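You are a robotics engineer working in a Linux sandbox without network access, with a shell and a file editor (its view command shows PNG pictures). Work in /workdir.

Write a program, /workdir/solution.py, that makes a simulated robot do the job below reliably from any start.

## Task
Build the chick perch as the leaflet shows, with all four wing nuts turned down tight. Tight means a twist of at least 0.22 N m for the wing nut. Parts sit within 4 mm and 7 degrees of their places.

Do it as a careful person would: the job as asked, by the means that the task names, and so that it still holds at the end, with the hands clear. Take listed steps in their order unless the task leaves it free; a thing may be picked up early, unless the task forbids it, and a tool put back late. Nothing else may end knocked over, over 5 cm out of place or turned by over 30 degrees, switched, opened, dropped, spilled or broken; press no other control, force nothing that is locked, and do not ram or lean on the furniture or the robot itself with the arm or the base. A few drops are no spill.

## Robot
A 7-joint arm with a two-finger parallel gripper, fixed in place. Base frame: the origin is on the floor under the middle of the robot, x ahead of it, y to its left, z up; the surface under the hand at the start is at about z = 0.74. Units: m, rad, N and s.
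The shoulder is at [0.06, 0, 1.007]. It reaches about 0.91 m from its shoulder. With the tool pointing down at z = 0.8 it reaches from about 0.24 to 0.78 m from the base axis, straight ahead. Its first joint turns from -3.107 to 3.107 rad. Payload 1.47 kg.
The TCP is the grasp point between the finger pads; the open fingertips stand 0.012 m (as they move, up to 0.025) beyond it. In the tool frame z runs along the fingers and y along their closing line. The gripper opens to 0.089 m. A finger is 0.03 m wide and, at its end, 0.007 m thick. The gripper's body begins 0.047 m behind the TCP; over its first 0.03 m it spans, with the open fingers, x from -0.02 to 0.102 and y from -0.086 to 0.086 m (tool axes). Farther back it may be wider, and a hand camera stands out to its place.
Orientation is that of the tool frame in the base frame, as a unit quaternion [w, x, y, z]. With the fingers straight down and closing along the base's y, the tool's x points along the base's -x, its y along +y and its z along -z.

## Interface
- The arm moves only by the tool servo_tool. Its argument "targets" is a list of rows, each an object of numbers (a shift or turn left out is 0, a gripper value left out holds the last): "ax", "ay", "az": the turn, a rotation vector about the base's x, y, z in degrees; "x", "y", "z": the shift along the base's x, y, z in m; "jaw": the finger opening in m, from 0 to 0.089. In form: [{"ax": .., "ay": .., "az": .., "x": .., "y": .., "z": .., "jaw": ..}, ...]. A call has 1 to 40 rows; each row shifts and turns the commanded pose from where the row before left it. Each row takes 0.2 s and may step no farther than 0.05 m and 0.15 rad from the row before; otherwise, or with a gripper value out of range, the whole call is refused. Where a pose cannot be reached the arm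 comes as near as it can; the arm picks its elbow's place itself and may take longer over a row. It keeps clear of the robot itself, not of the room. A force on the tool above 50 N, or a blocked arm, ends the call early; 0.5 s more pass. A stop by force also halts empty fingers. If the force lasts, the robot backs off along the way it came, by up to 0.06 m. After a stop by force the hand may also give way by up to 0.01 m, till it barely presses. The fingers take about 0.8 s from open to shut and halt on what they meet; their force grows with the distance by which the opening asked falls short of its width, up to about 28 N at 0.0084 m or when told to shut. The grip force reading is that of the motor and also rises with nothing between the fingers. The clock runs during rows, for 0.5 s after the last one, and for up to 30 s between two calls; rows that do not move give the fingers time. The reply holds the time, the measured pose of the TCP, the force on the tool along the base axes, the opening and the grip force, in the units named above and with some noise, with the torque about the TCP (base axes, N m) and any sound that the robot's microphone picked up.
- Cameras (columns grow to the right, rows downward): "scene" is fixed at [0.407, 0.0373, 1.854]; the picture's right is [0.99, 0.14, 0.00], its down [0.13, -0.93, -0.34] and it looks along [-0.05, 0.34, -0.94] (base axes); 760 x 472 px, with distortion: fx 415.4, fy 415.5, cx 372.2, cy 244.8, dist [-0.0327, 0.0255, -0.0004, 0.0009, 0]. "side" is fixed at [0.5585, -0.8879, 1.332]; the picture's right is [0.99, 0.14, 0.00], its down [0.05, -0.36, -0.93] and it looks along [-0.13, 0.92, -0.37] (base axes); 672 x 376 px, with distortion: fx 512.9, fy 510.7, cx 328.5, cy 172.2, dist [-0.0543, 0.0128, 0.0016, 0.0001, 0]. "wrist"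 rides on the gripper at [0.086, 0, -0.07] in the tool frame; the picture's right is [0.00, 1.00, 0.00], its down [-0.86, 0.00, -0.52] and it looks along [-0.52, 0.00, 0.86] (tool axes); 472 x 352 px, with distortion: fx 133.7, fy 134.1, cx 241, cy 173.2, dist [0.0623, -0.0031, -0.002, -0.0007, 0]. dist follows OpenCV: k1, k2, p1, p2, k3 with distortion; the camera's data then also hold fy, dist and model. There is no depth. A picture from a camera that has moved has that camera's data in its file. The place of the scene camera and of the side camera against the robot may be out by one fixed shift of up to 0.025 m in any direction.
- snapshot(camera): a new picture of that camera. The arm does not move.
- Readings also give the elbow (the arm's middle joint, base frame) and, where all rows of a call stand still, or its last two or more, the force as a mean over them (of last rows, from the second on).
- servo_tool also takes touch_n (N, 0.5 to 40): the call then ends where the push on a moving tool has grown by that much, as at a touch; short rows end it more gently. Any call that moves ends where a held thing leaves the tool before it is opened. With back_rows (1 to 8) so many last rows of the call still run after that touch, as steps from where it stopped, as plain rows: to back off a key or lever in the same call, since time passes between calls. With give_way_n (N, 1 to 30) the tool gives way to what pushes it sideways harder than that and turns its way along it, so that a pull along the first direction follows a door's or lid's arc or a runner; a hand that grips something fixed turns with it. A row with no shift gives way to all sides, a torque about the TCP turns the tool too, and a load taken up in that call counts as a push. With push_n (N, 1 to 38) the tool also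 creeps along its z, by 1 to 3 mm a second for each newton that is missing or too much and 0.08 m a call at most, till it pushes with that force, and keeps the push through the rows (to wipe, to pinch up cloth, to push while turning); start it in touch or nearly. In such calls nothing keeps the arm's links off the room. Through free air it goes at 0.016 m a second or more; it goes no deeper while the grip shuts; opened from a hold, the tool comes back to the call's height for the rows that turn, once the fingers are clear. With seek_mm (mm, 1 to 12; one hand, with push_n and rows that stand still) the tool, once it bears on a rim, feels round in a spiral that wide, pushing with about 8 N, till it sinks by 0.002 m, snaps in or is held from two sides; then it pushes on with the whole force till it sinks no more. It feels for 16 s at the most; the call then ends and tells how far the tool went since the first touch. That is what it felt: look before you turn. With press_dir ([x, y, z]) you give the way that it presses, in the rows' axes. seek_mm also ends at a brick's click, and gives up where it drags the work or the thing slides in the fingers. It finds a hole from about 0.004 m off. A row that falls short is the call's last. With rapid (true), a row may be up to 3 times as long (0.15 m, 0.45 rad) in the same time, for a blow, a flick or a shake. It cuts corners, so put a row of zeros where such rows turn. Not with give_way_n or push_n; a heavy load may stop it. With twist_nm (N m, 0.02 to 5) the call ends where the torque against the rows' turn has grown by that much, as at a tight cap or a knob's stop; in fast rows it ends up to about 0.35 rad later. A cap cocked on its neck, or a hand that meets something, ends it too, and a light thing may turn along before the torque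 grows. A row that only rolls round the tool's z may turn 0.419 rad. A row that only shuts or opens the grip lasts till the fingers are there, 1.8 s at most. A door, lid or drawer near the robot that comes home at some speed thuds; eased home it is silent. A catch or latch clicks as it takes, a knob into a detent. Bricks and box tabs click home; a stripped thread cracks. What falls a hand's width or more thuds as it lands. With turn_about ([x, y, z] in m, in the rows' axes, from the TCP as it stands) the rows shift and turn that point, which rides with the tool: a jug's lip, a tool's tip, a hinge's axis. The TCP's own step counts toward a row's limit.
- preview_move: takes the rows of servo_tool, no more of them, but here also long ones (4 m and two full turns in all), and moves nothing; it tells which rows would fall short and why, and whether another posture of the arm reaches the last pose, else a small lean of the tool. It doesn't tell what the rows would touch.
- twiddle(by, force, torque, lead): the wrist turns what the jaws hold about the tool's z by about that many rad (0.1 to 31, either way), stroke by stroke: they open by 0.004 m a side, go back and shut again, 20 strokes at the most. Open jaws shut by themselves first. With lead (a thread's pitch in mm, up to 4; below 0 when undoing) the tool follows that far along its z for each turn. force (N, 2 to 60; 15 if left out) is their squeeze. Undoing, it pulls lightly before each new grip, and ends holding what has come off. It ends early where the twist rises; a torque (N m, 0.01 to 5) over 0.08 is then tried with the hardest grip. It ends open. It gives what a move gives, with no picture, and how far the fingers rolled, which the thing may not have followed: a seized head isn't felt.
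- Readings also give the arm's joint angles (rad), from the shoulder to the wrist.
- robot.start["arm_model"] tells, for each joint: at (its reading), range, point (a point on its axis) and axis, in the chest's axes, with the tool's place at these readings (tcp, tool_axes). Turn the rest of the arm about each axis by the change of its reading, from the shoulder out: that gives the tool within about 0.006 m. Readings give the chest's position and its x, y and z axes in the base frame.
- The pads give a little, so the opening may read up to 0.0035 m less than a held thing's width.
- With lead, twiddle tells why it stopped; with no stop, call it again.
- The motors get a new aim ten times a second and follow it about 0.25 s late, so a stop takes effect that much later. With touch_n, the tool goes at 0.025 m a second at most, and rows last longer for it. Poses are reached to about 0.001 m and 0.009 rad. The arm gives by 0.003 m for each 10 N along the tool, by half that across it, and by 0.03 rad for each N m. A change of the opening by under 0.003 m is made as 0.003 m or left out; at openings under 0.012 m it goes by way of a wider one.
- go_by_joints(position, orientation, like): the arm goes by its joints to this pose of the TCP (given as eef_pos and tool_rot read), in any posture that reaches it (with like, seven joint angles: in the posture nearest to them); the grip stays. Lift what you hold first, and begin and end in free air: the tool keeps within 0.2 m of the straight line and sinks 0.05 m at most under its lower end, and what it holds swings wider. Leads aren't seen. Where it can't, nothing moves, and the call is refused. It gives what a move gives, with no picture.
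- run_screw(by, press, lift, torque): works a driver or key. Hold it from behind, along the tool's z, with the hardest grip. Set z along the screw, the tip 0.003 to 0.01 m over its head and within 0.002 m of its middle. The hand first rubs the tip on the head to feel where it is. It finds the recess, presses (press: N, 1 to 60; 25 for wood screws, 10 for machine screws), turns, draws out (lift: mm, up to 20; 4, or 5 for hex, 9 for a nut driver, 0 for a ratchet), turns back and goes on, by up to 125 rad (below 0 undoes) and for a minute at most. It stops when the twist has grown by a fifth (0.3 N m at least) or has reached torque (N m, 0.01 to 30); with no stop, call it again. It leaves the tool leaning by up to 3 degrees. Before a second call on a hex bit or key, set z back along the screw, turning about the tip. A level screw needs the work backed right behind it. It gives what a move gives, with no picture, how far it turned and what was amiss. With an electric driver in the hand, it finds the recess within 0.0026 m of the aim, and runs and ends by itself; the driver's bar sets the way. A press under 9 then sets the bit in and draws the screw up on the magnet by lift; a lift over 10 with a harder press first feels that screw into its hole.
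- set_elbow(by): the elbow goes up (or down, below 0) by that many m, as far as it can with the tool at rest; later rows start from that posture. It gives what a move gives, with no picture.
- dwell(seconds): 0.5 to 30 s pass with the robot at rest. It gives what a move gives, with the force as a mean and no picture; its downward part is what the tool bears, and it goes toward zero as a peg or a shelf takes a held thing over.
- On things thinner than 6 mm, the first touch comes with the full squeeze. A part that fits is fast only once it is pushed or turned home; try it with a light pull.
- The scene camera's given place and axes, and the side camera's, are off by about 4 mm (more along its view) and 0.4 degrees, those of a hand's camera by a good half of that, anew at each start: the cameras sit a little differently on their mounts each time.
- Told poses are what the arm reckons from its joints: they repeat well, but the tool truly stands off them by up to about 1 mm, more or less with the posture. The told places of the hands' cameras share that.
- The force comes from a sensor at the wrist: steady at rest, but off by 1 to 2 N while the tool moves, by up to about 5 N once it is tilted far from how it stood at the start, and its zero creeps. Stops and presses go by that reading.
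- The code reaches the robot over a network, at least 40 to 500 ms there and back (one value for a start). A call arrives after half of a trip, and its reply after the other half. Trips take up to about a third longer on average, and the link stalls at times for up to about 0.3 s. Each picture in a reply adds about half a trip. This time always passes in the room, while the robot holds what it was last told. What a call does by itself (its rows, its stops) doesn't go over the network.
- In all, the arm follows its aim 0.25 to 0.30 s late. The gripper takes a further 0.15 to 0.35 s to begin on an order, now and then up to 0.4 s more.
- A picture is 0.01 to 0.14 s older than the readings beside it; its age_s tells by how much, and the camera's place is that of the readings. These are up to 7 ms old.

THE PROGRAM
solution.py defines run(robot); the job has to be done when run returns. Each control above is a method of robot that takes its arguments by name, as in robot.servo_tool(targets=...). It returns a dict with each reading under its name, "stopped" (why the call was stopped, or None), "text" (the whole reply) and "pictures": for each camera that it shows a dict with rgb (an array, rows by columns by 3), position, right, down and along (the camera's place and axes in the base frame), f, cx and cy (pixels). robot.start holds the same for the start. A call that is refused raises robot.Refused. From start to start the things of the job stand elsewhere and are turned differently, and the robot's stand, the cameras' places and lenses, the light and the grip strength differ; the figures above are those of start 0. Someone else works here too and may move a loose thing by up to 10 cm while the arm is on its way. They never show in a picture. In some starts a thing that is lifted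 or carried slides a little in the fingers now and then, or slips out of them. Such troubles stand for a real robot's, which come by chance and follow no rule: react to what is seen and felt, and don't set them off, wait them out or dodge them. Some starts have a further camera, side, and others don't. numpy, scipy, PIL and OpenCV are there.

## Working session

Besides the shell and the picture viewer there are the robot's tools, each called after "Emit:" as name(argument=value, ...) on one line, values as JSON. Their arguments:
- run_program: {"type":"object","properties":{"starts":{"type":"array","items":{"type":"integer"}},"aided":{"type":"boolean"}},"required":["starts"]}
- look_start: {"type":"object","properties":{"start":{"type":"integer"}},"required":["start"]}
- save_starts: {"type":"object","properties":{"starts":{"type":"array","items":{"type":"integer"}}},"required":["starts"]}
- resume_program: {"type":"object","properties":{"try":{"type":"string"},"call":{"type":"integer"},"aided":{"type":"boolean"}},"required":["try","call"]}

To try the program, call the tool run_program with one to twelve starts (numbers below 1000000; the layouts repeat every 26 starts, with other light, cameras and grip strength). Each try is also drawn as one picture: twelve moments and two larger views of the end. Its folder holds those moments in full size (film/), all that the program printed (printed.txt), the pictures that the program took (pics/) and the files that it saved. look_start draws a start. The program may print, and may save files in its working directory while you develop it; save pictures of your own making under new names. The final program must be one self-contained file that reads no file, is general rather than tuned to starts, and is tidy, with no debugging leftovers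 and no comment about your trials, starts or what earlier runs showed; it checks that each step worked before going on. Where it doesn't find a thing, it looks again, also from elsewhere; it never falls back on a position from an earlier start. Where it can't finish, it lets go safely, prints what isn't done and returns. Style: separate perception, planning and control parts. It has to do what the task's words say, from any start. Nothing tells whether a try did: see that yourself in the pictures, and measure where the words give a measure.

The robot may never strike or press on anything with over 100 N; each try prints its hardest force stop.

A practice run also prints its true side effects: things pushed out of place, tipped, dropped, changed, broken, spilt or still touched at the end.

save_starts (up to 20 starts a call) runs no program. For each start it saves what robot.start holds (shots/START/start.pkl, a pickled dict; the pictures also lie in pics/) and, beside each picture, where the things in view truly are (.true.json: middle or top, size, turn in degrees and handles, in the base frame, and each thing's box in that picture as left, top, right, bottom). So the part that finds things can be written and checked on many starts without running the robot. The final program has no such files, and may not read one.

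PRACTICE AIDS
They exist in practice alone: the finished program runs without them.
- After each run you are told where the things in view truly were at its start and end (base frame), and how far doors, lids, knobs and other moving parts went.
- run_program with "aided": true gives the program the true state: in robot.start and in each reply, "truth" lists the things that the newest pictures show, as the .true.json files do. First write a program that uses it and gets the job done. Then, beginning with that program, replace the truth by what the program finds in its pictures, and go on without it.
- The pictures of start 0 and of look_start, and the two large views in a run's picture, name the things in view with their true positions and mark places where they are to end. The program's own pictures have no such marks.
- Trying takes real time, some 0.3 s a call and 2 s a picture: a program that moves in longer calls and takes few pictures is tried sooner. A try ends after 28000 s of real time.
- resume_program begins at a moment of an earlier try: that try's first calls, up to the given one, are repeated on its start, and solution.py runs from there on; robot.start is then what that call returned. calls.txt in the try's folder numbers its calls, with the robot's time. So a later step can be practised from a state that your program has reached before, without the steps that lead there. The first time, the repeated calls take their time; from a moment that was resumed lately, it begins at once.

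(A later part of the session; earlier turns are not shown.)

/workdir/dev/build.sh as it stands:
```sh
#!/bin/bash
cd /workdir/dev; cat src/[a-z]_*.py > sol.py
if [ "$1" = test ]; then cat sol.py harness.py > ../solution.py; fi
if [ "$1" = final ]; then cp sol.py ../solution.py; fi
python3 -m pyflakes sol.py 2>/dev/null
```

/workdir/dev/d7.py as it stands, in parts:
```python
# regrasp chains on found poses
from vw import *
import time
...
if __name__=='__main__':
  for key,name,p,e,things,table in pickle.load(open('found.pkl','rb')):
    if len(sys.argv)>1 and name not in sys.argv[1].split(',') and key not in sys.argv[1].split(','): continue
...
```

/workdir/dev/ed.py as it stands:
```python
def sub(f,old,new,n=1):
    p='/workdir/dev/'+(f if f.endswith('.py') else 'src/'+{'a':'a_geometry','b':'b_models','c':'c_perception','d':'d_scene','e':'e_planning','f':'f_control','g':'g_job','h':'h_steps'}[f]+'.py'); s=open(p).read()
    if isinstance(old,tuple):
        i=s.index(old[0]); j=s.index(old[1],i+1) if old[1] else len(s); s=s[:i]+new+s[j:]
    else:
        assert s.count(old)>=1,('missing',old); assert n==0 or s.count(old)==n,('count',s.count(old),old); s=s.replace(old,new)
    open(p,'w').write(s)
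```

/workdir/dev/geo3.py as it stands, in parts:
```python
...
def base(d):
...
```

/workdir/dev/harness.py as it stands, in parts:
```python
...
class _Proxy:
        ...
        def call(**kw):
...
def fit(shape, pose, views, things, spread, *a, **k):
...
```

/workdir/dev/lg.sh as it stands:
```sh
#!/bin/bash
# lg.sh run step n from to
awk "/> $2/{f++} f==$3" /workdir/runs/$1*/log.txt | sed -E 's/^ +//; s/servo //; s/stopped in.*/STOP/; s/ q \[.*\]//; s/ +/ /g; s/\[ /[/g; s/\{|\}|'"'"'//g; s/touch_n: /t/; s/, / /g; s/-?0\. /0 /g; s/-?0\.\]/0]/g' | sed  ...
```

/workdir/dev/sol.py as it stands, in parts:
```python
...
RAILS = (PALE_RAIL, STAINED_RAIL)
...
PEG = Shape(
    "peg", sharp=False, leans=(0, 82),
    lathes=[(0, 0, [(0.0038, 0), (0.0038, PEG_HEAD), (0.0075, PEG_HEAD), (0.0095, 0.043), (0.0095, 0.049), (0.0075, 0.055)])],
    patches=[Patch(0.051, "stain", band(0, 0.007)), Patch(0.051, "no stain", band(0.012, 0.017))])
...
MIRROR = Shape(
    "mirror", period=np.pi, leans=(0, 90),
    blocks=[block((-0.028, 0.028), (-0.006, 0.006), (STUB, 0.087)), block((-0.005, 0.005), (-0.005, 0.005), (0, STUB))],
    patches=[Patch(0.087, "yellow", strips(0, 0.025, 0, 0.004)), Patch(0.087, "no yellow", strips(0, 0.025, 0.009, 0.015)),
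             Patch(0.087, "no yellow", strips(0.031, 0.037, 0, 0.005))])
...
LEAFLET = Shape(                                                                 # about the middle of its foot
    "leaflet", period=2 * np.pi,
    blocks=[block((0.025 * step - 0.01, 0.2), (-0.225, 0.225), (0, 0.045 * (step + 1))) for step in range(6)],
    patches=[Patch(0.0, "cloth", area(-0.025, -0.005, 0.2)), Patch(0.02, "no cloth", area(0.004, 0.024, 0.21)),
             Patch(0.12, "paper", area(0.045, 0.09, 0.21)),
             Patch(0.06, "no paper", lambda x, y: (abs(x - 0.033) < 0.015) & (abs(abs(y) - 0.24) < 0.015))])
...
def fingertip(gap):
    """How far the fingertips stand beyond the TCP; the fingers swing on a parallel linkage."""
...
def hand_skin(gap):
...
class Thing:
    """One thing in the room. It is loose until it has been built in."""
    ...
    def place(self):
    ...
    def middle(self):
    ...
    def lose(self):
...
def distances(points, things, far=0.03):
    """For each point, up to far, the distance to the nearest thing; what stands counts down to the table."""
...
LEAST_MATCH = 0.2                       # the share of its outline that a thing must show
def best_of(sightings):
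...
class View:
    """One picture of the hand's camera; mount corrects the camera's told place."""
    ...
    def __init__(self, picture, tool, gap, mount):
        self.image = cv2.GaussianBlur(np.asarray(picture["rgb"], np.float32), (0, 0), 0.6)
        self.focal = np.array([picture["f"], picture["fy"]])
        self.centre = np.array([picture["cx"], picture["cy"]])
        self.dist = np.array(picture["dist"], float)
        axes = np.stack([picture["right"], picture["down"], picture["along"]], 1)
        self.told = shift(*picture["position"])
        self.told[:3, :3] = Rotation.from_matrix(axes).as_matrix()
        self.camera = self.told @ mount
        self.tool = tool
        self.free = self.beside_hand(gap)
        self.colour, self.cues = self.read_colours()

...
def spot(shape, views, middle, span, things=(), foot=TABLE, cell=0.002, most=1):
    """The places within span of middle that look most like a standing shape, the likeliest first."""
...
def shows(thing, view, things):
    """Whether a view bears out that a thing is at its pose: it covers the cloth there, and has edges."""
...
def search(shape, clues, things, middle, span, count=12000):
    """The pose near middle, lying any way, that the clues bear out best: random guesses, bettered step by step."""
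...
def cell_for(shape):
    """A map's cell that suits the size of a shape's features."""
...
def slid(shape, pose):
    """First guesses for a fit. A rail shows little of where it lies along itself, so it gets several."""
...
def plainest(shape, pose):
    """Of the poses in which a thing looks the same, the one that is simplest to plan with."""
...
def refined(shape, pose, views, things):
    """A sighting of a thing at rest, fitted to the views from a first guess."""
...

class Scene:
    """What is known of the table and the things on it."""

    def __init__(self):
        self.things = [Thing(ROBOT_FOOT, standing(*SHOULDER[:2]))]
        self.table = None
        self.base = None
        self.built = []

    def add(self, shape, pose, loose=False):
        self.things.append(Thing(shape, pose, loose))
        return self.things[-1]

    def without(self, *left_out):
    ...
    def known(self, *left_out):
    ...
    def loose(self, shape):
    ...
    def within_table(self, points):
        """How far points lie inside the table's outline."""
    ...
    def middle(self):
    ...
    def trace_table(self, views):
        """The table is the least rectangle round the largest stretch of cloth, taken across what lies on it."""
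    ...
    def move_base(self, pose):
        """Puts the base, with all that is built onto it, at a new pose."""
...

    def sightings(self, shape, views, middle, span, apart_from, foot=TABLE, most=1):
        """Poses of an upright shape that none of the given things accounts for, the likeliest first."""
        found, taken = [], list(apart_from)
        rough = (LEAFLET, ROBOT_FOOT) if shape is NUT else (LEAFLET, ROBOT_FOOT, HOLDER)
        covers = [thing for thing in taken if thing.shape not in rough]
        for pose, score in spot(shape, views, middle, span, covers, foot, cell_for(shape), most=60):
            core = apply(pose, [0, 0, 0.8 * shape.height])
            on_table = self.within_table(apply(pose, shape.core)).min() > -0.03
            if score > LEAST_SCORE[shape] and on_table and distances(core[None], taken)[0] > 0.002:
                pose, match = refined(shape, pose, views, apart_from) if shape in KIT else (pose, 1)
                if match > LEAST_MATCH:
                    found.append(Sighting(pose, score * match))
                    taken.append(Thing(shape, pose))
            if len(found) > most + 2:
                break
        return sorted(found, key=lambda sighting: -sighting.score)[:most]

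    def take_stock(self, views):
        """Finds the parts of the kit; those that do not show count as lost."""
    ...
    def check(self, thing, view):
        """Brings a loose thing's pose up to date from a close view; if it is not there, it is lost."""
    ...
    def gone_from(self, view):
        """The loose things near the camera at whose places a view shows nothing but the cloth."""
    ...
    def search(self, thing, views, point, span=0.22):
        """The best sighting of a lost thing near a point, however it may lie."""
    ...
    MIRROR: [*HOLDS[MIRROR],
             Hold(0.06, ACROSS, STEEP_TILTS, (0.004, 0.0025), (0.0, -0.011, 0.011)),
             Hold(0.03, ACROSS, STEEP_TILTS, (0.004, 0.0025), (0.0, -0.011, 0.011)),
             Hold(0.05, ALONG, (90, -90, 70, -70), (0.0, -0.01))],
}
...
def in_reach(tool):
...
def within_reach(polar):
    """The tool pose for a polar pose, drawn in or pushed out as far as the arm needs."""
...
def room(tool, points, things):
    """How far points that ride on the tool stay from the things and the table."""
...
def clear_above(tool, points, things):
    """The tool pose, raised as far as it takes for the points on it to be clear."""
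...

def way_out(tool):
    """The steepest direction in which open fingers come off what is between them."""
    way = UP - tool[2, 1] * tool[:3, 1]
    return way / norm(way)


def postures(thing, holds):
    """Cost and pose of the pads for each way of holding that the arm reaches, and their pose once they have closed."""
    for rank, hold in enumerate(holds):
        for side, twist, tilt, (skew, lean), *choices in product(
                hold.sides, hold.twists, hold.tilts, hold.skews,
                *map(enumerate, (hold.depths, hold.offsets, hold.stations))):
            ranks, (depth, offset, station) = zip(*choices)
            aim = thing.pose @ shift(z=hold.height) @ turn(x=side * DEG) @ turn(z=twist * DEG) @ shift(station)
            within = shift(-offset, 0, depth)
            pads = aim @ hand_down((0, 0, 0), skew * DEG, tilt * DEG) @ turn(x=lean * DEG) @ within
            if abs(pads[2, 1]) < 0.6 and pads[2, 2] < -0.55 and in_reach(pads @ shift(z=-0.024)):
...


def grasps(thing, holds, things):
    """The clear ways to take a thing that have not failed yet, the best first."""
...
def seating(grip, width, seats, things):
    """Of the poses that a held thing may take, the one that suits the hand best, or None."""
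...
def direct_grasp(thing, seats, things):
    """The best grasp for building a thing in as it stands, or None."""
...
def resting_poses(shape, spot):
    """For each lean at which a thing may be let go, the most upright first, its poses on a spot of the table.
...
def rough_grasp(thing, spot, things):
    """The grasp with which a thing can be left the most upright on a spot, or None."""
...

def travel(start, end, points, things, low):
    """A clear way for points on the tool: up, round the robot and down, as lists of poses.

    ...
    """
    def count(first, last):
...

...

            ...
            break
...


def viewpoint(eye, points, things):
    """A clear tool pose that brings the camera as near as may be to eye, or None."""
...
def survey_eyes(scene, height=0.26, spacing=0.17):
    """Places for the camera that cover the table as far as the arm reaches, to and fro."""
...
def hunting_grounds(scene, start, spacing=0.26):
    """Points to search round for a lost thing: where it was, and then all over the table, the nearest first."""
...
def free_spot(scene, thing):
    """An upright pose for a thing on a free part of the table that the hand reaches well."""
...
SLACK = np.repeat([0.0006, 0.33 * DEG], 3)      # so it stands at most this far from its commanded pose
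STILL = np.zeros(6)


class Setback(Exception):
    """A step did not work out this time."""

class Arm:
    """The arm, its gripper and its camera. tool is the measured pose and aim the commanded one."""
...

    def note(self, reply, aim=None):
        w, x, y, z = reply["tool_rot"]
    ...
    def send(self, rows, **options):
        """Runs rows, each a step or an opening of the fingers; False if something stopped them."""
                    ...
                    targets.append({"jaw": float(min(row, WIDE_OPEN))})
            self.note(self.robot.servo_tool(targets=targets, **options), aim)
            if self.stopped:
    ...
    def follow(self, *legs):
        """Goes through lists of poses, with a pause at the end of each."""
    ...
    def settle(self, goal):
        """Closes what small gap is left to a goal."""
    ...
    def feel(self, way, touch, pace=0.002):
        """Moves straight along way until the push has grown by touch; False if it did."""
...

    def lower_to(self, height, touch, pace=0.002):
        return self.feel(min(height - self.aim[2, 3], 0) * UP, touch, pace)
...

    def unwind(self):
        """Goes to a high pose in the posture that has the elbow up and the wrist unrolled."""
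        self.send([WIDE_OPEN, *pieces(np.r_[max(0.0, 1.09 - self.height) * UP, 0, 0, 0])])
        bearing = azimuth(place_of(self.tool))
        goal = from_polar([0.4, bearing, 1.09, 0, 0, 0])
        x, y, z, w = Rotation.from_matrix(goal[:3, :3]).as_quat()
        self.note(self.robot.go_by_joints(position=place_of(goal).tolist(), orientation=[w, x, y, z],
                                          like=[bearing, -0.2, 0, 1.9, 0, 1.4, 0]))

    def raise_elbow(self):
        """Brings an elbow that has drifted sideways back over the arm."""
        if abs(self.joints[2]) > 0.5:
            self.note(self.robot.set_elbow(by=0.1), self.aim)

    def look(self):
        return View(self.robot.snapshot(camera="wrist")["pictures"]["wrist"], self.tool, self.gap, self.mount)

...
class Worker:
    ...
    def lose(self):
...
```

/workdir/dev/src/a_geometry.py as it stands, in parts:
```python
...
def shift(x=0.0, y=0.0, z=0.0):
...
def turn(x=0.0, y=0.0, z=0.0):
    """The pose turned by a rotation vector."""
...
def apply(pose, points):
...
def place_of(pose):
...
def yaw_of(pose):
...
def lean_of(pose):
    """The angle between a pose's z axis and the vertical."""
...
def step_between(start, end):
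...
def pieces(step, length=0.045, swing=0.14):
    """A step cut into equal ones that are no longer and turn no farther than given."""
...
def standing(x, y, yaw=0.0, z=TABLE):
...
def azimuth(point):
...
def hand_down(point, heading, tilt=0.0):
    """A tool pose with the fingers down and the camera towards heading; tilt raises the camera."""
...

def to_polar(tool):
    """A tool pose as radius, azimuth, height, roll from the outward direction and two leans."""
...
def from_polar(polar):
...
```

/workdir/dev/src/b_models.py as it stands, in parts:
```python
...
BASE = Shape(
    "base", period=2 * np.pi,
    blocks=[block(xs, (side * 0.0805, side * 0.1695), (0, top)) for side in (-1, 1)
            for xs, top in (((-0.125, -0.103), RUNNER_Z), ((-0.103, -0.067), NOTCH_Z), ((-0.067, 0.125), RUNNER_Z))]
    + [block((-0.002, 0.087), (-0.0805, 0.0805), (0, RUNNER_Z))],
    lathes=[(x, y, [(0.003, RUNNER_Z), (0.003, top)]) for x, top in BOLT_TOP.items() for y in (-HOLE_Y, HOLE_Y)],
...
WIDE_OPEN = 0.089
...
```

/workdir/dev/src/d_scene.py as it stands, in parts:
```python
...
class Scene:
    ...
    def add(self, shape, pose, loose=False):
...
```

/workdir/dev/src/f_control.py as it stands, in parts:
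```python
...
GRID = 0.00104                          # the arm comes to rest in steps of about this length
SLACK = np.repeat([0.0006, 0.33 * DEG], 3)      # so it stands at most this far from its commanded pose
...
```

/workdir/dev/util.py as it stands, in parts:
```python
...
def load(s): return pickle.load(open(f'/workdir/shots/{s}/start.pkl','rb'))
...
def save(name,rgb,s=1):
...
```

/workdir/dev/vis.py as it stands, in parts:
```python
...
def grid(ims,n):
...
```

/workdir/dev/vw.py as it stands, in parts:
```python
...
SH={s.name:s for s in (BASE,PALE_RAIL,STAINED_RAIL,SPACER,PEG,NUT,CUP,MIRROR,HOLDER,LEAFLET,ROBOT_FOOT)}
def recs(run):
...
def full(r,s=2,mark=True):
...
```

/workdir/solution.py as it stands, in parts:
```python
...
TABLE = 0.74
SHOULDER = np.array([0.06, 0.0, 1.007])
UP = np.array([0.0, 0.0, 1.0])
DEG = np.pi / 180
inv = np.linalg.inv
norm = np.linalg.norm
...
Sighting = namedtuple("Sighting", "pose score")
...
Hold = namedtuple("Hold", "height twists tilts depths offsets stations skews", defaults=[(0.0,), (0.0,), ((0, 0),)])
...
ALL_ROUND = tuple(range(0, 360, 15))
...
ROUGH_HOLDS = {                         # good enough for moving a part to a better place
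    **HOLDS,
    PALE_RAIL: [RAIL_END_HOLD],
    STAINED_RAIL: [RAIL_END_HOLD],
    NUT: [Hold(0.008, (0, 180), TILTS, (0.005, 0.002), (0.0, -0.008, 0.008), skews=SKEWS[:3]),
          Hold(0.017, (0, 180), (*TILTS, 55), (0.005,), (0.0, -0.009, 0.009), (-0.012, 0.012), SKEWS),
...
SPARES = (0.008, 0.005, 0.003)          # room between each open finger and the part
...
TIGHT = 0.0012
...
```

```bash
cd /workdir/dev; cat > d8.py <<'EOF'
from d7 import *
ims=[]
for key,name,p,e,things,table in pickle.load(open('found.pkl','rb')):
    if key not in sys.argv[1].split(','): continue
    sc=Scene(); sc.table=table; sc.things=[Thing(SH[n],q,l) for n,q,l in things]; th=sc.add(SH[name],p,True)
    O=sc.without(th); sk=apply(p,th.shape.skin)
    near=sorted((round(distances(sk,[o],.1).min()*1e3),o.shape.name) for o in O)[:3]
    print(key,name,'low %.1f'%((sk[:,2].min()-TABLE)*1e3),'r %.2f'%norm((th.place-SHOULDER)[:2]),'postures',len(list(postures(th,ROUGH_HOLDS[th.shape]))),'free',len(list(grasps(th,ROUGH_HOLDS[th.shape],[]))),'all',len(list(grasps(th,ROUGH_HOLDS[th.shape],O))),near)
    im=np.full((300,300,3),255,np.uint8)
    for o in sorted(sc.things,key=lambda o:o is th):
        for s in o.shape.skins:
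            q=(apply(o.pose,s)-th.middle)[:,:2]*[1,-1]*1500+150; cv2.polylines(im,[cv2.convexHull(q.astype(np.int32))],True,(255,0,0) if o is th else (0,0,0))
    cv2.putText(im,key,(2,14),0,.5,(255,0,255)); ims.append(im)
save('a',grid(ims,3))
EOF
python3 d8.py 13/6,18/10,13/7,2/5,13/9,18/6
```

```text
2/5 wing nut low -0.7 r 0.52 postures 122 free 24 all 0 [(8, 'holder'), (49, 'spacer'), (52, 'base')]
13/6 mirror low -0.9 r 0.79 postures 60 free 6 all 0 [(1, 'leaflet'), (19, 'spacer'), (68, 'peg')]
13/7 peg low 1.1 r 0.53 postures 222 free 243 all 0 [(1, 'base'), (32, 'pale rail'), (97, 'stained rail')]
13/9 wing nut low -0.1 r 0.55 postures 150 free 174 all 0 [(6, 'base'), (7, 'spacer'), (13, 'holder')]
18/6 wing nut low 0.7 r 0.60 postures 116 free 180 all 0 [(3, 'base'), (100, 'cup'), (100, 'holder')]
18/10 mirror low 0.3 r 0.67 postures 120 free 8 all 0 [(2, 'wing nut'), (20, 'holder'), (51, 'spacer')]
```

View /workdir/v/a.png

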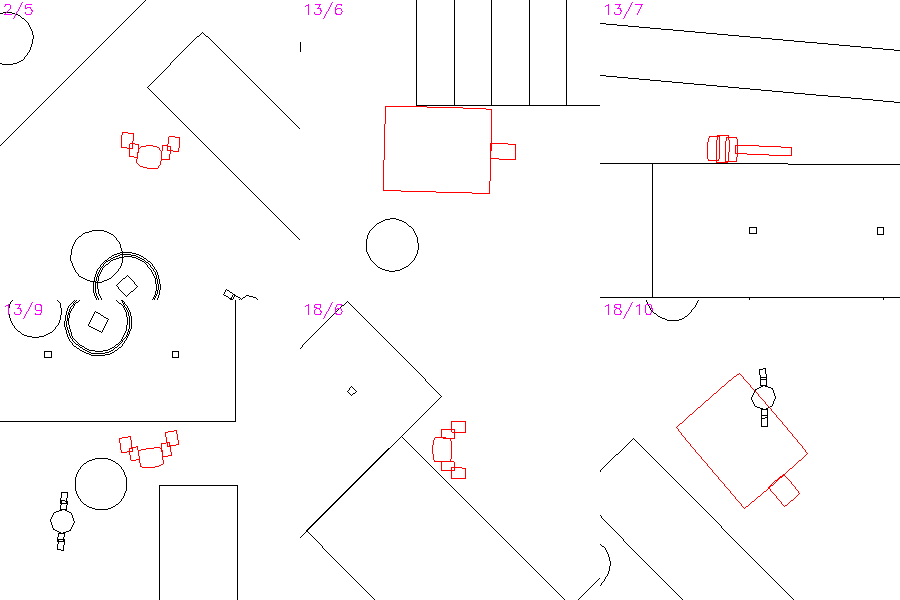

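```bash
cd /workdir/dev; python3 - <<'EOF'
from ed import sub
sub('e','''             Hold(0.06, ACROSS, STEEP_TILTS, (0.004, 0.0025), (0.0, -0.011, 0.011)),
             Hold(0.03, ACROSS, STEEP_TILTS, (0.004, 0.0025), (0.0, -0.011, 0.011)),
''','''             Hold(0.06, ACROSS, STEEP_TILTS, (0.004, 0.0015), (0.0, -0.014, 0.014)),
             Hold(0.03, ACROSS, STEEP_TILTS, (0.004, 0.0015), (0.0, -0.014, 0.014)),
''')
sub('e','''def travel(start''','''def drag(scene, thing, length=0.05):
    """The tool pose at which shut fingers touch a thing's top, and the way to draw it into the open; or None."""
    things, fingers, stages = scene.known(thing), hand_skin(0.0), (0.0, 0.25, 0.5, 1.0)
    points = apply(thing.pose, thing.shape.skin)
    top = np.r_[points[points[:, 2] > thing.top - 0.002, :2].mean(0), thing.top]
    ways = [length * turn(z=bearing * DEG)[:3, 0] for bearing in ALL_ROUND]
    ways = [way for way in ways if scene.within_table(top + way) > 0.04]
    ways.sort(key=lambda way: -sum(distances(points + stage * way, things).min() for stage in stages))
    for way, lean, offset, heading in product(ways[:6], (0, 20, -20), (0.0, 0.012, -0.012), ALL_ROUND):
        tool = hand_down(top, heading * DEG) @ turn(x=lean * DEG) @ shift(offset, 0, -fingertip(0.0))
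        poses = [shift(*stage * way) @ tool for stage in stages]
        if all(in_reach(pose) and room(pose, fingers, things) > 2 * TIGHT for pose in poses):
            return tool, way
    return None


def travel(start''')

sub('f','''class Arm:''','''class Slip(Setback):
    """What was held has left the fingers."""


class Arm:''')
sub('f','''    def note(self, reply''','''    def call(self, control, **arguments):
        try:
            return getattr(self.robot, control)(**arguments)
        except self.robot.Refused as refusal:
            raise Setback(f"the robot refused a move ({refusal})") from refusal

    def note(self, reply''')
sub('f','self.robot.servo_tool(targets=targets, **options)','self.call("servo_tool", targets=targets, **options)')
sub('f',('    def unwind(','    def raise_elbow'),'''    def unwind(self):
        """Goes from a high pose to one in the posture that has the elbow up and the wrist unrolled."""
        self.send([*pieces(np.r_[max(0.0, HIGH - self.height) * UP, 0, 0, 0]), WIDE_OPEN])
        bearing = azimuth(place_of(self.tool))
        goal = from_polar([0.4, bearing, HIGH, 0, 0, 0])
        x, y, z, w = Rotation.from_matrix(goal[:3, :3]).as_quat()
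        with suppress(Setback):
            self.note(self.call("go_by_joints", position=place_of(goal).tolist(), orientation=[w, x, y, z],
                                like=[bearing, -0.2, 0, 1.9, 0, 1.4, 0]))

''')
sub('f','''            self.note(self.robot.set_elbow(by=0.1), self.aim)''','''            with suppress(Setback):
                self.note(self.call("set_elbow", by=0.1), self.aim)''')
sub('f','''        return View(self.robot.snapshot(camera="wrist")["pictures"]["wrist"], self.tool, self.gap, self.mount)''','''        return View(self.call("snapshot", camera="wrist")["pictures"]["wrist"], self.tool, self.gap, self.mount)''')
sub('f','STILL = np.zeros(6)\n','STILL = np.zeros(6)\nHIGH = 1.09                             # a height of the tool that is clear of everything\n')
sub('f','''    def lower_to(''','''    def feel_to(self, goal, touch, pace=0.002):
        return self.feel(place_of(goal) - place_of(self.aim), touch, pace)

    def lower_to(''')
EOF
cat > src/g_job.py <<'EOF'


# ======================================================================================
# The job
# ======================================================================================

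SURE, LIKELY = 0.33, 0.15               # scores of a search that end a hunt at once, and that will do at its end
BASE_MATCH = 0.45


class Worker:
    """Finds, fetches and carries parts; what it holds rides on the tool at self.grip."""

    def __init__(self, robot):
        self.arm, self.scene = Arm(robot), Scene()
        self.held, self.grip, self.width = None, None, None

    # ---------------------------------------------------------------- moving

    def outline(self):
        """Points on the hand and on what it holds, in the tool frame."""
        hand = hand_skin(round(self.arm.gap, 3))
        return np.vstack([hand, apply(self.grip, self.held.shape.skin)]) if self.held else hand

    def obstacles(self):
        return self.scene.without(self.held)

    def go(self, goal):
        """Takes the tool to a pose by a clear way."""
        arm = self.arm
        for _ in range(3):
            free = arm.follow(*travel(arm.aim, goal, self.outline(), self.obstacles(), bool(self.held)))
            self.check_hold()
            if not free:
                break
            arm.raise_elbow()
            if (abs(step_between(arm.tool, goal)) < 6 * SLACK).all():
                return
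        raise Setback("the arm does not get to its goal")

    def open_to(self, opening):
        """Sets the empty fingers, after rising to where they have room for it."""
        arm = self.arm
        if abs(opening - arm.gap) > 0.003:
            sweep = np.vstack([hand_skin(round(gap, 3)) for gap in np.linspace(arm.gap, opening, 3)])
            tool = clear_above(arm.aim, sweep, self.obstacles())
            if tool[2, 3] > arm.aim[2, 3] + 0.005:
                arm.follow([tool])
            arm.send([opening])

    def withdraw(self):
        self.go(within_reach([0.38, azimuth(place_of(self.arm.tool)), HIGH, 0, 0, 0]))

    def check_hold(self):
        thing = self.held
        if thing:
            thing.pose = self.arm.tool @ self.grip
            if self.arm.gap < 0.002:
                self.held = None
                thing.pose = standing(*thing.place[:2], yaw_of(thing.pose), min(thing.place[2], TABLE + thing.shape.radius))
                thing.lose()
                raise Slip(f"the {thing.shape.name} slipped out of the fingers")

    # ---------------------------------------------------------------- looking

    def look_from(self, eye):
        """A view from as near to eye as the camera gets."""
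        if not self.held:
            self.open_to(WIDE_OPEN)
        tool = viewpoint(eye, self.outline(), self.obstacles())
        if tool is not None:
            self.go(tool)
        return self.arm.look()

    def look_about(self, point, size):
        """Views of the table round a point, from above and from four sides, for a thing of some size."""
        bearings = azimuth(point) + np.arange(4) * np.pi / 2
        offsets = [np.zeros(2), *((0.1 + 0.3 * size) * np.stack([np.cos(bearings), np.sin(bearings)], 1))]
        return [self.look_from(np.r_[point[:2] + offset, TABLE + 0.19 + 0.4 * size]) for offset in offsets]

    def look_round(self, radius=0.42):
        """Views of the whole table from high above."""
        bearings = np.arange(-40, 111, 30) * DEG
        views = []
        for bearing in bearings[::1 if azimuth(place_of(self.arm.tool)) < bearings.mean() else -1]:
            self.go(from_polar([radius, bearing, HIGH, 0, 0, -30 * DEG]))
            views.append(self.arm.look())
        return views

    def survey(self):
        """Finds the table, the base and all the parts, and learns the camera's true mount from the base."""
        arm = self.arm
        arm.unwind()
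        views = []
        for radius in (0.42, 0.5, 0.35):
            views += self.look_round(radius)
            scene = Scene.from_overview(views)
            if scene.complete:
                break
        if scene.base is None:
            raise Setback("the base is not to be seen")
        self.scene, close = scene, []
        for roll, tilt in ((-140, 0), (-70, 0), (0, 25), (70, 0), (140, 0)):
            self.go(hand_down(scene.base.place + 0.2 * UP, azimuth(scene.base.place) + roll * DEG, tilt * DEG))
            close.append(arm.look())
        close += [self.look_from(eye) for eye in survey_eyes(scene)]
        pose, score = fit(BASE, scene.base.pose, close, [], (0.01, 0.01, 0.001, 0, 0, 0.05), (5, 4, 3, 2, 1.5, 1.5),
                          calibrate=True)
        if score < BASE_MATCH:
            raise Setback("the base is not where it seemed to be")
        scene.move_base(pose)
        arm.mount = inv(close[0].told) @ close[0].camera
        for view in views:
            view.camera = view.told @ arm.mount
        scene.take_stock(views + close)

    def hunt(self, thing, points):
        """Searches for a lost thing round one point after another."""
        best = Sighting(None, 0.0)
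        for point in points:
            for _ in range(2):
                found = self.scene.search(thing, self.look_about(point, thing.shape.radius), point)
                point, before = apply(found.pose, thing.shape.middle), point
                if found.score < 0.1 or norm((point - before)[:2]) < 0.05:
                    break
            best = best_of([best, found])
            if best.score > SURE:
                break
        if best.score < LIKELY:
            raise Setback(f"the {thing.shape.name} is not to be seen")
        thing.pose, thing.lost = best.pose, False

    def locate(self, thing):
        """Checks from close by where a loose thing and its neighbours are, hunting for any that is gone."""
        scene = self.scene
        for _ in range(3):
            if thing.lost:
                self.hunt(thing, hunting_grounds(scene, thing.middle))
            view = self.look_from(np.r_[thing.middle[:2], thing.top + 0.115 + 0.9 * thing.shape.radius])
            scene.check(thing, view)
            for other in scene.gone_from(view):
                other.lose()
                with suppress(Setback):
                    self.hunt(other, [other.middle])
            if not thing.lost:
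                return view
        raise Setback(f"the {thing.shape.name} is not where it seemed to be")

    def sight_base(self, views, about):
        """Brings the base's pose up to date, most exactly round a point."""
        scene = self.scene
        pose, score = fit(BASE, scene.base.pose, views, scene.known(scene.base), (0.002, 0.002, 0.0006, 0, 0, 0.012),
                          pivot=shift(*about))
        if score < BASE_MATCH:
            scene.find_base(self.look_round())
            raise Setback("the base has moved")
        scene.move_base(pose)

    def sight_held(self, view):
        """Brings the held thing's pose in the hand up to date."""
        self.check_hold()
        self.held.pose = refined_in_hand(self.held.shape, self.held.pose, view, self.scene.known(self.held))
        self.grip = inv(view.tool) @ self.held.pose

    # ---------------------------------------------------------------- taking and letting go

    def take(self, thing, grasp, view):
        """Picks a thing up by a grasp that was planned from a view."""
        arm, others = self.arm, self.scene.known(thing)
        way = way_out(grasp.tool)
        way *= (thing.top + 0.008 - apply(grasp.tool, hand_skin(grasp.opening))[:, 2].min()) / way[2]
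        self.open_to(grasp.opening)
        self.go(within_reach(to_polar(shift(*way) @ grasp.tool)))
        views, before = [view, arm.look()], thing.pose
        thing.pose = refined(thing.shape, before, views, others).pose
        if not shows(thing, views[-1], others):
            thing.pose = before
            thing.lose()
            raise Setback(f"the {thing.shape.name} is no longer where it was")
        goal = thing.pose @ inv(before) @ grasp.tool
        arm.settle(shift(*way * (arm.aim[2, 3] - goal[2, 3]) / way[2]) @ goal)
        trouble = None
        if not any(arm.feel_to(goal, 4, 0.003) for _ in range(2)) and arm.height > goal[2, 3] + 0.002:
            trouble = f"the hand met something on its way to the {thing.shape.name}"
        elif not (arm.send([0.0]) and max(0.002, grasp.width - 0.005) < arm.gap < grasp.width + 0.003):
            trouble = f"the fingers did not close well on the {thing.shape.name}"
        else:
            miss = apply(inv(arm.tool), place_of(goal))     # the pads make up for it only along their closing line
            self.held, self.width, self.grip = thing, grasp.width, shift(miss[0], 0, miss[2]) @ grasp.grip
            if not any(arm.feel_to(shift(z=0.025) @ goal, 8, 0.005) or self.check_hold() for _ in range(2)):
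                self.held, trouble = None, f"the {thing.shape.name} is stuck"
            self.check_hold()
        if trouble:
            thing.shunned.append(grasp.tool)
            arm.send([grasp.opening])
            arm.feel(way, 8, 0.005)
            raise Setback(trouble)

    def let_go(self):
        """Opens the fingers a little and draws them off the thing."""
        arm, thing = self.arm, self.held
        thing.pose, self.held = arm.tool @ self.grip, None
        arm.send([arm.gap + 2 * SPARES[1] + 0.001])
        rise = thing.top + 0.012 - apply(arm.tool, self.outline())[:, 2].min()
        arm.feel(np.clip(rise, 0.005, 0.06) * way_out(arm.tool), 5, 0.005)

    def hover(self, pose, point=(0, 0, 0), lift=0.0):
        """Lifts the held thing a little and sets it over a pose, most exactly at a point of it."""
        arm = self.arm
        tool = pose @ inv(self.grip)
        tool[2, 3] = arm.aim[2, 3] + lift
        if lift:
            arm.follow([shift(z=lift) @ arm.aim], [tool])
        arm.settle(tool)
        lever = apply(self.grip, point)
        arm.settle(shift(*((tool - arm.tool)[:2, :3] @ lever)) @ tool)

    def set_down(self):
        """Leaves the held thing on a free part of the table, as upright as the grip allows."""
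        arm, thing = self.arm, self.held
        for poses in resting_poses(thing.shape, free_spot(self.scene, thing)):
            if (seat := seating(self.grip, self.width, poses, self.obstacles())) is not None:
                break
        else:
            raise Setback(f"there is no room to set the {thing.shape.name} down")
        self.go(shift(z=0.02) @ seat @ inv(self.grip))
        self.sight_held(arm.look())
        self.hover(seat)
        arm.lower_to((seat @ inv(self.grip))[2, 3] - 0.008, 2, 0.0015)
        self.check_hold()
        self.let_go()
        thing.pose = plainest(thing.shape, seat)
        if lean_of(seat) < RIGHTING * DEG:
            thing.pose = standing(*thing.middle[:2], yaw_of(seat))
        thing.shunned.clear()

    def drag_out(self, thing):
        """Draws a thing that the fingers cannot get round into the open, with their tips on its top."""
        arm, plan = self.arm, drag(self.scene, thing)
        thing.shunned.clear()
        if plan is None:
            raise Setback(f"the {thing.shape.name} cannot be got at")
        tool, way = plan
        self.open_to(0.0)
        self.go(shift(z=0.012) @ tool)
        arm.lower_to(tool[2, 3] - 0.005, 2, 0.0015)
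        arm.send([np.r_[-GRID * UP, 0, 0, 0]])
        arm.feel(way, 10, 0.004)
        arm.feel(0.02 * UP, 8, 0.005)
        thing.pose = shift(*way) @ thing.pose
        thing.lose()

    def fetch(self, shape, seats):
        """Picks up the handiest loose part of a kind; one that has fallen or is hard to get at is first put right."""
        scene = self.scene

        def effort(thing):
            grasp = direct_grasp(thing, seats, scene.known(thing))
            return (10 if grasp is None else grasp.cost) - 30 * thing.astray + 7 * thing.tries

        thing = min(scene.loose(shape), key=effort)
        thing.tries += 1
        for _ in range(5):
            view = self.locate(thing)
            if grasp := direct_grasp(thing, seats, scene.known(thing)):
                return self.take(thing, grasp, view)
            if grasp := rough_grasp(thing, free_spot(scene, thing), scene.known(thing)):
                self.take(thing, grasp, view)
                self.set_down()
            else:
                self.drag_out(thing)
        raise Setback(f"the {shape.name} cannot be taken squarely")

    def recover(self):
        """Gets clear of the work after a setback, and leaves what is held in a safe place."""
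        arm = self.arm
        with suppress(Setback):
            arm.feel(0.04 * UP, 6, 0.004)
            self.check_hold()
            if self.held:
                self.set_down()
        if thing := self.held:
            with suppress(Setback):
                arm.lower_to(TABLE, 3, 0.004)
                self.let_go()
            thing.lose()
EOF
```

```text
(no output)
```

```bash
cd /workdir/dev; python3 - <<'EOF'
from ed import sub
sub('e',('def way_out','def postures'),'')
sub('a','''def to_polar(''','''def way_out(tool):
    """The steepest direction in which open fingers come off what is between them."""
    way = UP - tool[2, 1] * tool[:3, 1]
    return way / norm(way)


def to_polar(''')
sub('c','        self.tool = tool\n','        self.tool, self.gap = tool, gap\n')
sub('d','''class Scene:''','''def refined_in_hand(shape, pose, view, things):
    """The pose of a held thing, which may have slid in the pads or, if it is long, swung in them."""
    pads = view.tool @ shift(z=fingertip(view.gap) - 0.008)
    pads[:3, 2] = way_out(view.tool)
    pads[:3, 0] = np.cross(pads[:3, 1], pads[:3, 2])
    spread = {**dict.fromkeys(RAILS, (0.001, 0.0004, 0.003, 0.005, 0.03, 0.005)),
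              PEG: (0.0005, 0.0002, 0.003, 0.04, 0.04, 0),
              MIRROR: (0.0005, 0.0002, 0.003, 0, 0.03, 0)}.get(shape, (0.0005, 0.0002, 0.003, 0, 0, 0))
    found = [fit(shape, guess, [view], things, spread, (5, 3, 2, 1.5), pivot=pads) for guess in slid(shape, pose)]
    return max(found, key=lambda sighting: sighting.score - norm(place_of(sighting.pose) - place_of(pose))).pose


class Scene:''')
sub('d','''    def add(self, shape''','''    @classmethod
    def from_overview(cls, views):
        """The table, the base and the leaflet, as far as views from high above show them."""
        scene = cls()
        scene.trace_table(views)
        for shape in (BASE, LEAFLET):
            for pose, _ in scene.sightings(shape, views, scene.middle, 0.7, scene.things):
                scene.add(shape, pose)
        scene.base = next((thing for thing in scene.things if thing.shape is BASE), None)
        if scene.base:
            scene.fit_base(scene.base.pose, views)
        return scene

    @property
    def complete(self):
        return {BASE, LEAFLET} <= {thing.shape for thing in self.things}

    def add(self, shape''')
sub('d','''    def sightings(''','''    def fit_base(self, guess, views):
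        pose, score = fit(BASE, guess, views, [], (0.01, 0.01, 0, 0, 0, 0.05), (5, 4, 3, 2))
        if score > LEAST_MATCH:
            self.move_base(pose)

    def find_base(self, views):
        """Finds the base anew after it has been moved."""
        self.fit_base(spot(BASE, views, self.base.place, 0.15, cell=cell_for(BASE))[0].pose, views)

    def sightings(''')
sub('g',('        arm.settle(shift(*way * (arm.aim','    def let_go'),'''        arm.settle(shift(*way * (arm.aim[2, 3] - goal[2, 3]) / way[2]) @ goal)
        if trouble := self.clasp(thing, grasp, goal):
            thing.shunned.append(grasp.tool)
            arm.send([grasp.opening])
            arm.feel(way, 8, 0.005)
            raise Setback(trouble)

    def clasp(self, thing, grasp, goal):
        """Brings the open fingers to their goal, shuts them and lifts; gives what went wrong, or None."""
        arm, name = self.arm, thing.shape.name
        if not any(arm.feel_to(goal, 4, 0.003) for _ in range(2)) and arm.height > goal[2, 3] + 0.002:
            return f"the hand met something on its way to the {name}"
        arm.send([0.0])
        if not max(0.002, grasp.width - 0.005) < arm.gap < grasp.width + 0.003:
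            return f"the fingers did not close well on the {name}"
        miss = apply(inv(arm.tool), place_of(goal))         # the pads make up for it only along their closing line
        self.held, self.width, self.grip = thing, grasp.width, shift(miss[0], 0, miss[2]) @ grasp.grip
        for _ in range(2):
            lifted = arm.feel_to(shift(z=0.025) @ goal, 8, 0.005)
            self.check_hold()
            if lifted:
                return None
        self.held = None
        return f"the {name} is stuck"

''')
EOF
./build.sh; cat > t7.py <<'EOF'
# in-hand fits vs truth
from vw import *
NAMES = {'spacer': 'round spacer', 'peg': 'wooden peg', 'cup': 'treat cup', 'mirror': 'small mirror'}
for name in sys.argv[1].split(','):
  S=SH[name]; out=[]
  for run in sys.argv[2:]:
    R=recs(run)
    for i,r in enumerate(R):
        if r['held'] and r['held'][0]==name and r['truth']:
            v=view(r); p=r['tool']@r['held'][1]; c=apply(p,S.middle)
            t=[t for t in r['truth'] if t['name']==NAMES.get(name,name) and norm(t['centre']-c)<.04]
            O=[Thing(SH[n],q) for n,q,l in r['things'] if not(n==name and norm(place_of(q)-place_of(p))<.02)]
            q=refined_in_hand(S,p,v,O); d=inv(p)@q
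            s='%s/%d mv %s'%(run[-3:],i,np.r_[apply(d,S.middle)-S.middle]*1e3)+' l%.1f'%(lean_of(q)/DEG)
            if t: s+=' err %s t%s'%((q[:3,:3].T@(apply(q,S.middle)-t[0]['centre'])*1e3).round(1),t[0]['tilt'])
            out.append(s)
  print(name); print('\n'.join(' | '.join(out[i:i+2]) for i in range(0,len(out),2)))
EOF
sed -i 's/^from vw import \*/from vw import *\nnp.set_printoptions(precision=1,suppress=True)/' t7.py; python3 t7.py "pale rail,stained rail" 024_start132 024_start134 024_start138 024_start150 023_start1
```

```text
pale rail
132/38 mv [18.  -0.1  0.3] l0.4 err [18.   0.5 -0.3] t0 | 132/39 mv [18.   0.2 -0.4] l0.3 err [18.5  0.2 -1. ] t0
134/36 mv [-18.1   0.9  -4.4] l2.2 err [-18.1   1.1   0.4] t3 | 134/37 mv [-18.    0.1  -0.7] l0.4 err [-18.4   1.3  -0.2] t1
138/37 mv [18.  -0.8 -0.4] l0.0 err [18.6 -1.2 -1.1] t0 | 138/38 mv [-0.   0.1 -0.4] l0.1 err [ 0.7 -0.8 -1.2] t0
150/39 mv [ 0.9  0.2 -0.3] l0.1 err [ 0.8 -0.6 -0.3] t0 | 150/40 mv [ 0.2 -0.1  0.4] l0.1 err [ 0.8  0.  -0. ] t0
rt1/45 mv [-0.1 -0.5 -0.7] l0.3 err [ 1.5 -0.6 -0.6] t0 | rt1/46 mv [-0.3 -0.  -0. ] l0.3 err [ 1.8 -0.6 -0.6] t0
stained rail
132/85 mv [ 8.8  0.  -0.8] l0.4 err [16.9 -0.1 -0.9] t0 | 132/86 mv [ 8.8 -0.  -0.1] l0.1 err [17.5 -0.1 -0.3] t1
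132/89 mv [ 0.2 -0.1  0.9] l0.5 err [ 0.6 -0.   1.2] t0 | 132/90 mv [-0.1 -0.1  1.3] l0.6 err [-0.2 -0.1  1.5] t0
132/95 mv [-4.3 -0.  -0.3] l0.3 err [-4.9 -0.1 -0.6] t0 | 132/96 mv [0.4 0.1 1.5] l0.7 err [0.4 0.3 1.2] t0
134/81 mv [ 0.2  0.5 -0.3] l0.0 err [ 0.9  0.1 -0.7] t0 | 134/82 mv [-0.3  0.2  0. ] l0.2 err [-0.1  0.8 -0.3] t0
134/86 mv [ 0.3  0.7 -1. ] l0.1 err [ 1.4  0.8 -0.8] t0 | 134/87 mv [ 0.7 -0.1  1. ] l0.3 err [ 2.3  1.4 -0.3] t0
138/82 mv [ 0.2 -0.5  1. ] l0.4 err [ 0.1 -0.3 -0.2] t0 | 138/83 mv [-3.9 -0.   0.1] l0.1 err [-3.2 -0.1 -0.3] t0
138/87 mv [-0.6 -0.6 -4.8] l2.2 err [-1.1 -0.3 -0. ] t2 | 138/88 mv [-0.   0.  -0.5] l0.5 err [-1.  -0.6 -0.4] t1
150/88 mv [-0.8  0.2  1.1] l0.5 err [-2.3  0.3  0.5] t0 | 150/89 mv [-0.   0.2  0.5] l0.5 err [-1.6  0.2  0.3] t0
150/93 mv [-0.6  0.2  1. ] l0.7 err [-1.9 -0.   0.8] t0 | 150/94 mv [-0.5  0.2  0.4] l0.1 err [-2.6 -0.4  0. ] t0
rt1/90 mv [-0.3 -0.5  0.7] l0.7 err [ 1.4 -0.8  0.4] t0 | rt1/91 mv [ 0.1 -0.1  1.1] l0.8 err [ 1.7 -0.4 -0.2] t0
rt1/95 mv [ 1.  -0.3  0.4] l0.8 err [1.6 0.  0.5] t0 | rt1/96 mv [ 0.2 -0.1 -0.6] l0.2 err [ 1.3 -0.7 -1.4] t0
```

```bash
cd /workdir/dev; python3 vw.py 024_start132 38 39 85 86; ./lg.sh 024_start132 hang_rail 2 1 32
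```

```text
> hang_rail t=520
> present stained rail base t=520
grasp cost 0.1 open 50 lean 0
grasp cost 1.2 open 50 lean 12
> take stained rail t=520
> look_again stained rail t=520
#261 1 [0 0 0 0] [0.089] -> [116.4 670.6 789.3] F [0.11 0.37 0.13] T [-0.06 0.03 0.0] g 0.0883 
#262 17 [-107.9 27. 131.7 55.8] -> [8.7 697.4 921. ] F [-0.14 0.88 -0.14] T [-0.07 0.02 -0.01] g 0.0883 
view 83 #263
fit stained rail 1 score 0.80 moved [0.8 0.4 -0.1] [0 0 0.7] err[6.6 6.4 0.4] yaw0.3 tilt0
spot stained rail [0.6]
grasp cost 1.2 open 50 lean 12
#264 1 [0 0 0 0] [0.05] -> [8.8 697.5 921. ] F [0.11 0.76 -0.23] T [-0.08 0.03 0.0] g 0.0497 
#265 30 [-20 24.8 -128.8 123.3] -> [-11.3 723. 791.4] F [0.09 0.64 -0.07] T [-0.06 0.04 -0.01] g 0.0497 
view 84 #266
fit stained rail 2 score 0.76 moved [-1. 0 0.1] [0 0 -0.2] err[5.9 5.7 0.5] yaw0.1 tilt0
fit stained rail 1 score 0.70 moved [0 0 0.1] [0 0 0] err[5.9 5.7 0.6] yaw0.1 tilt0
#267 2 [-0.7 -0.7 0 -0.2] -> [-11.3 722. 791.8] F [0.2 0.7 0.1] T [-0.1 0.04 -0.01] g 0.0497 
#268 2 [-0.3 0 0 0 ] -> [-12.5 722.2 791.7] F [0.3 0.7 -0.1] T [-0.09 0.04 -0.02] g 0.0497 
#269 8 [0 0 -21.8 0 ] t4 -> [-12.7 722.2 770.7] F [0.1 0.7 0.3] T [-0.1 0.03 -0.01] g 0.0497 
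#270 1 [0 0 0 0] [0.0] -> [-12.9 722.2 770.6] F [0.18 0.45 0.44] T [-0.06 0.06 0.02] g 0.034 
#271 5 [0 0 25. 0] t8 -> [-12.3 722.6 795.8] F [0.1 0.3 -0.8] T [-0.07 0.04 -0.01] g 0.034 
#272 27 [316.7 -298. 120.4 -92.1] -> [304.4 424.2 915.8] F [0.39 0.37 -0.59] T [0.0 0.07 0.0] g 0.034 
view 85 #273
fit stained rail 1 score 0.84 moved [-0.5 0.1 0.6] [0 0.5 0.1] err[6. -6.1 -1. ] yaw0.2 tilt0
fit base 1 score 0.93 moved [0.2 -0.2 0 ] [0 0 0] 
#274 7 [-34.9 34.7 -27.5 0.1] -> [269.4 459.3 888.3] F [0.49 0.52 -0.72] T [-0.01 0.08 -0.01] g 0.034 
view 86 #275
fit stained rail 1 score 0.80 moved [-0.2 -0.1 0.1] [0 0 0] err[6.2 -6.3 -0.2] yaw-0.0 tilt1
fit base 2 score 0.91 moved [0 0 -0.1] [0 0 0] 
#276 2 [-0.7 0.8 0 -0.1] -> [269.1 459.4 888.2] F [0.5 0.2 -0.1] T [0.0 0.11 -0.01] g 0.034 
#277 12 [0 0 -23.9 0 ] t3 -> [269. 459.8 881.5] F [0.2 0.2 0.3] T [0.06 0.1 -0.01] g 0.034 STOP
```

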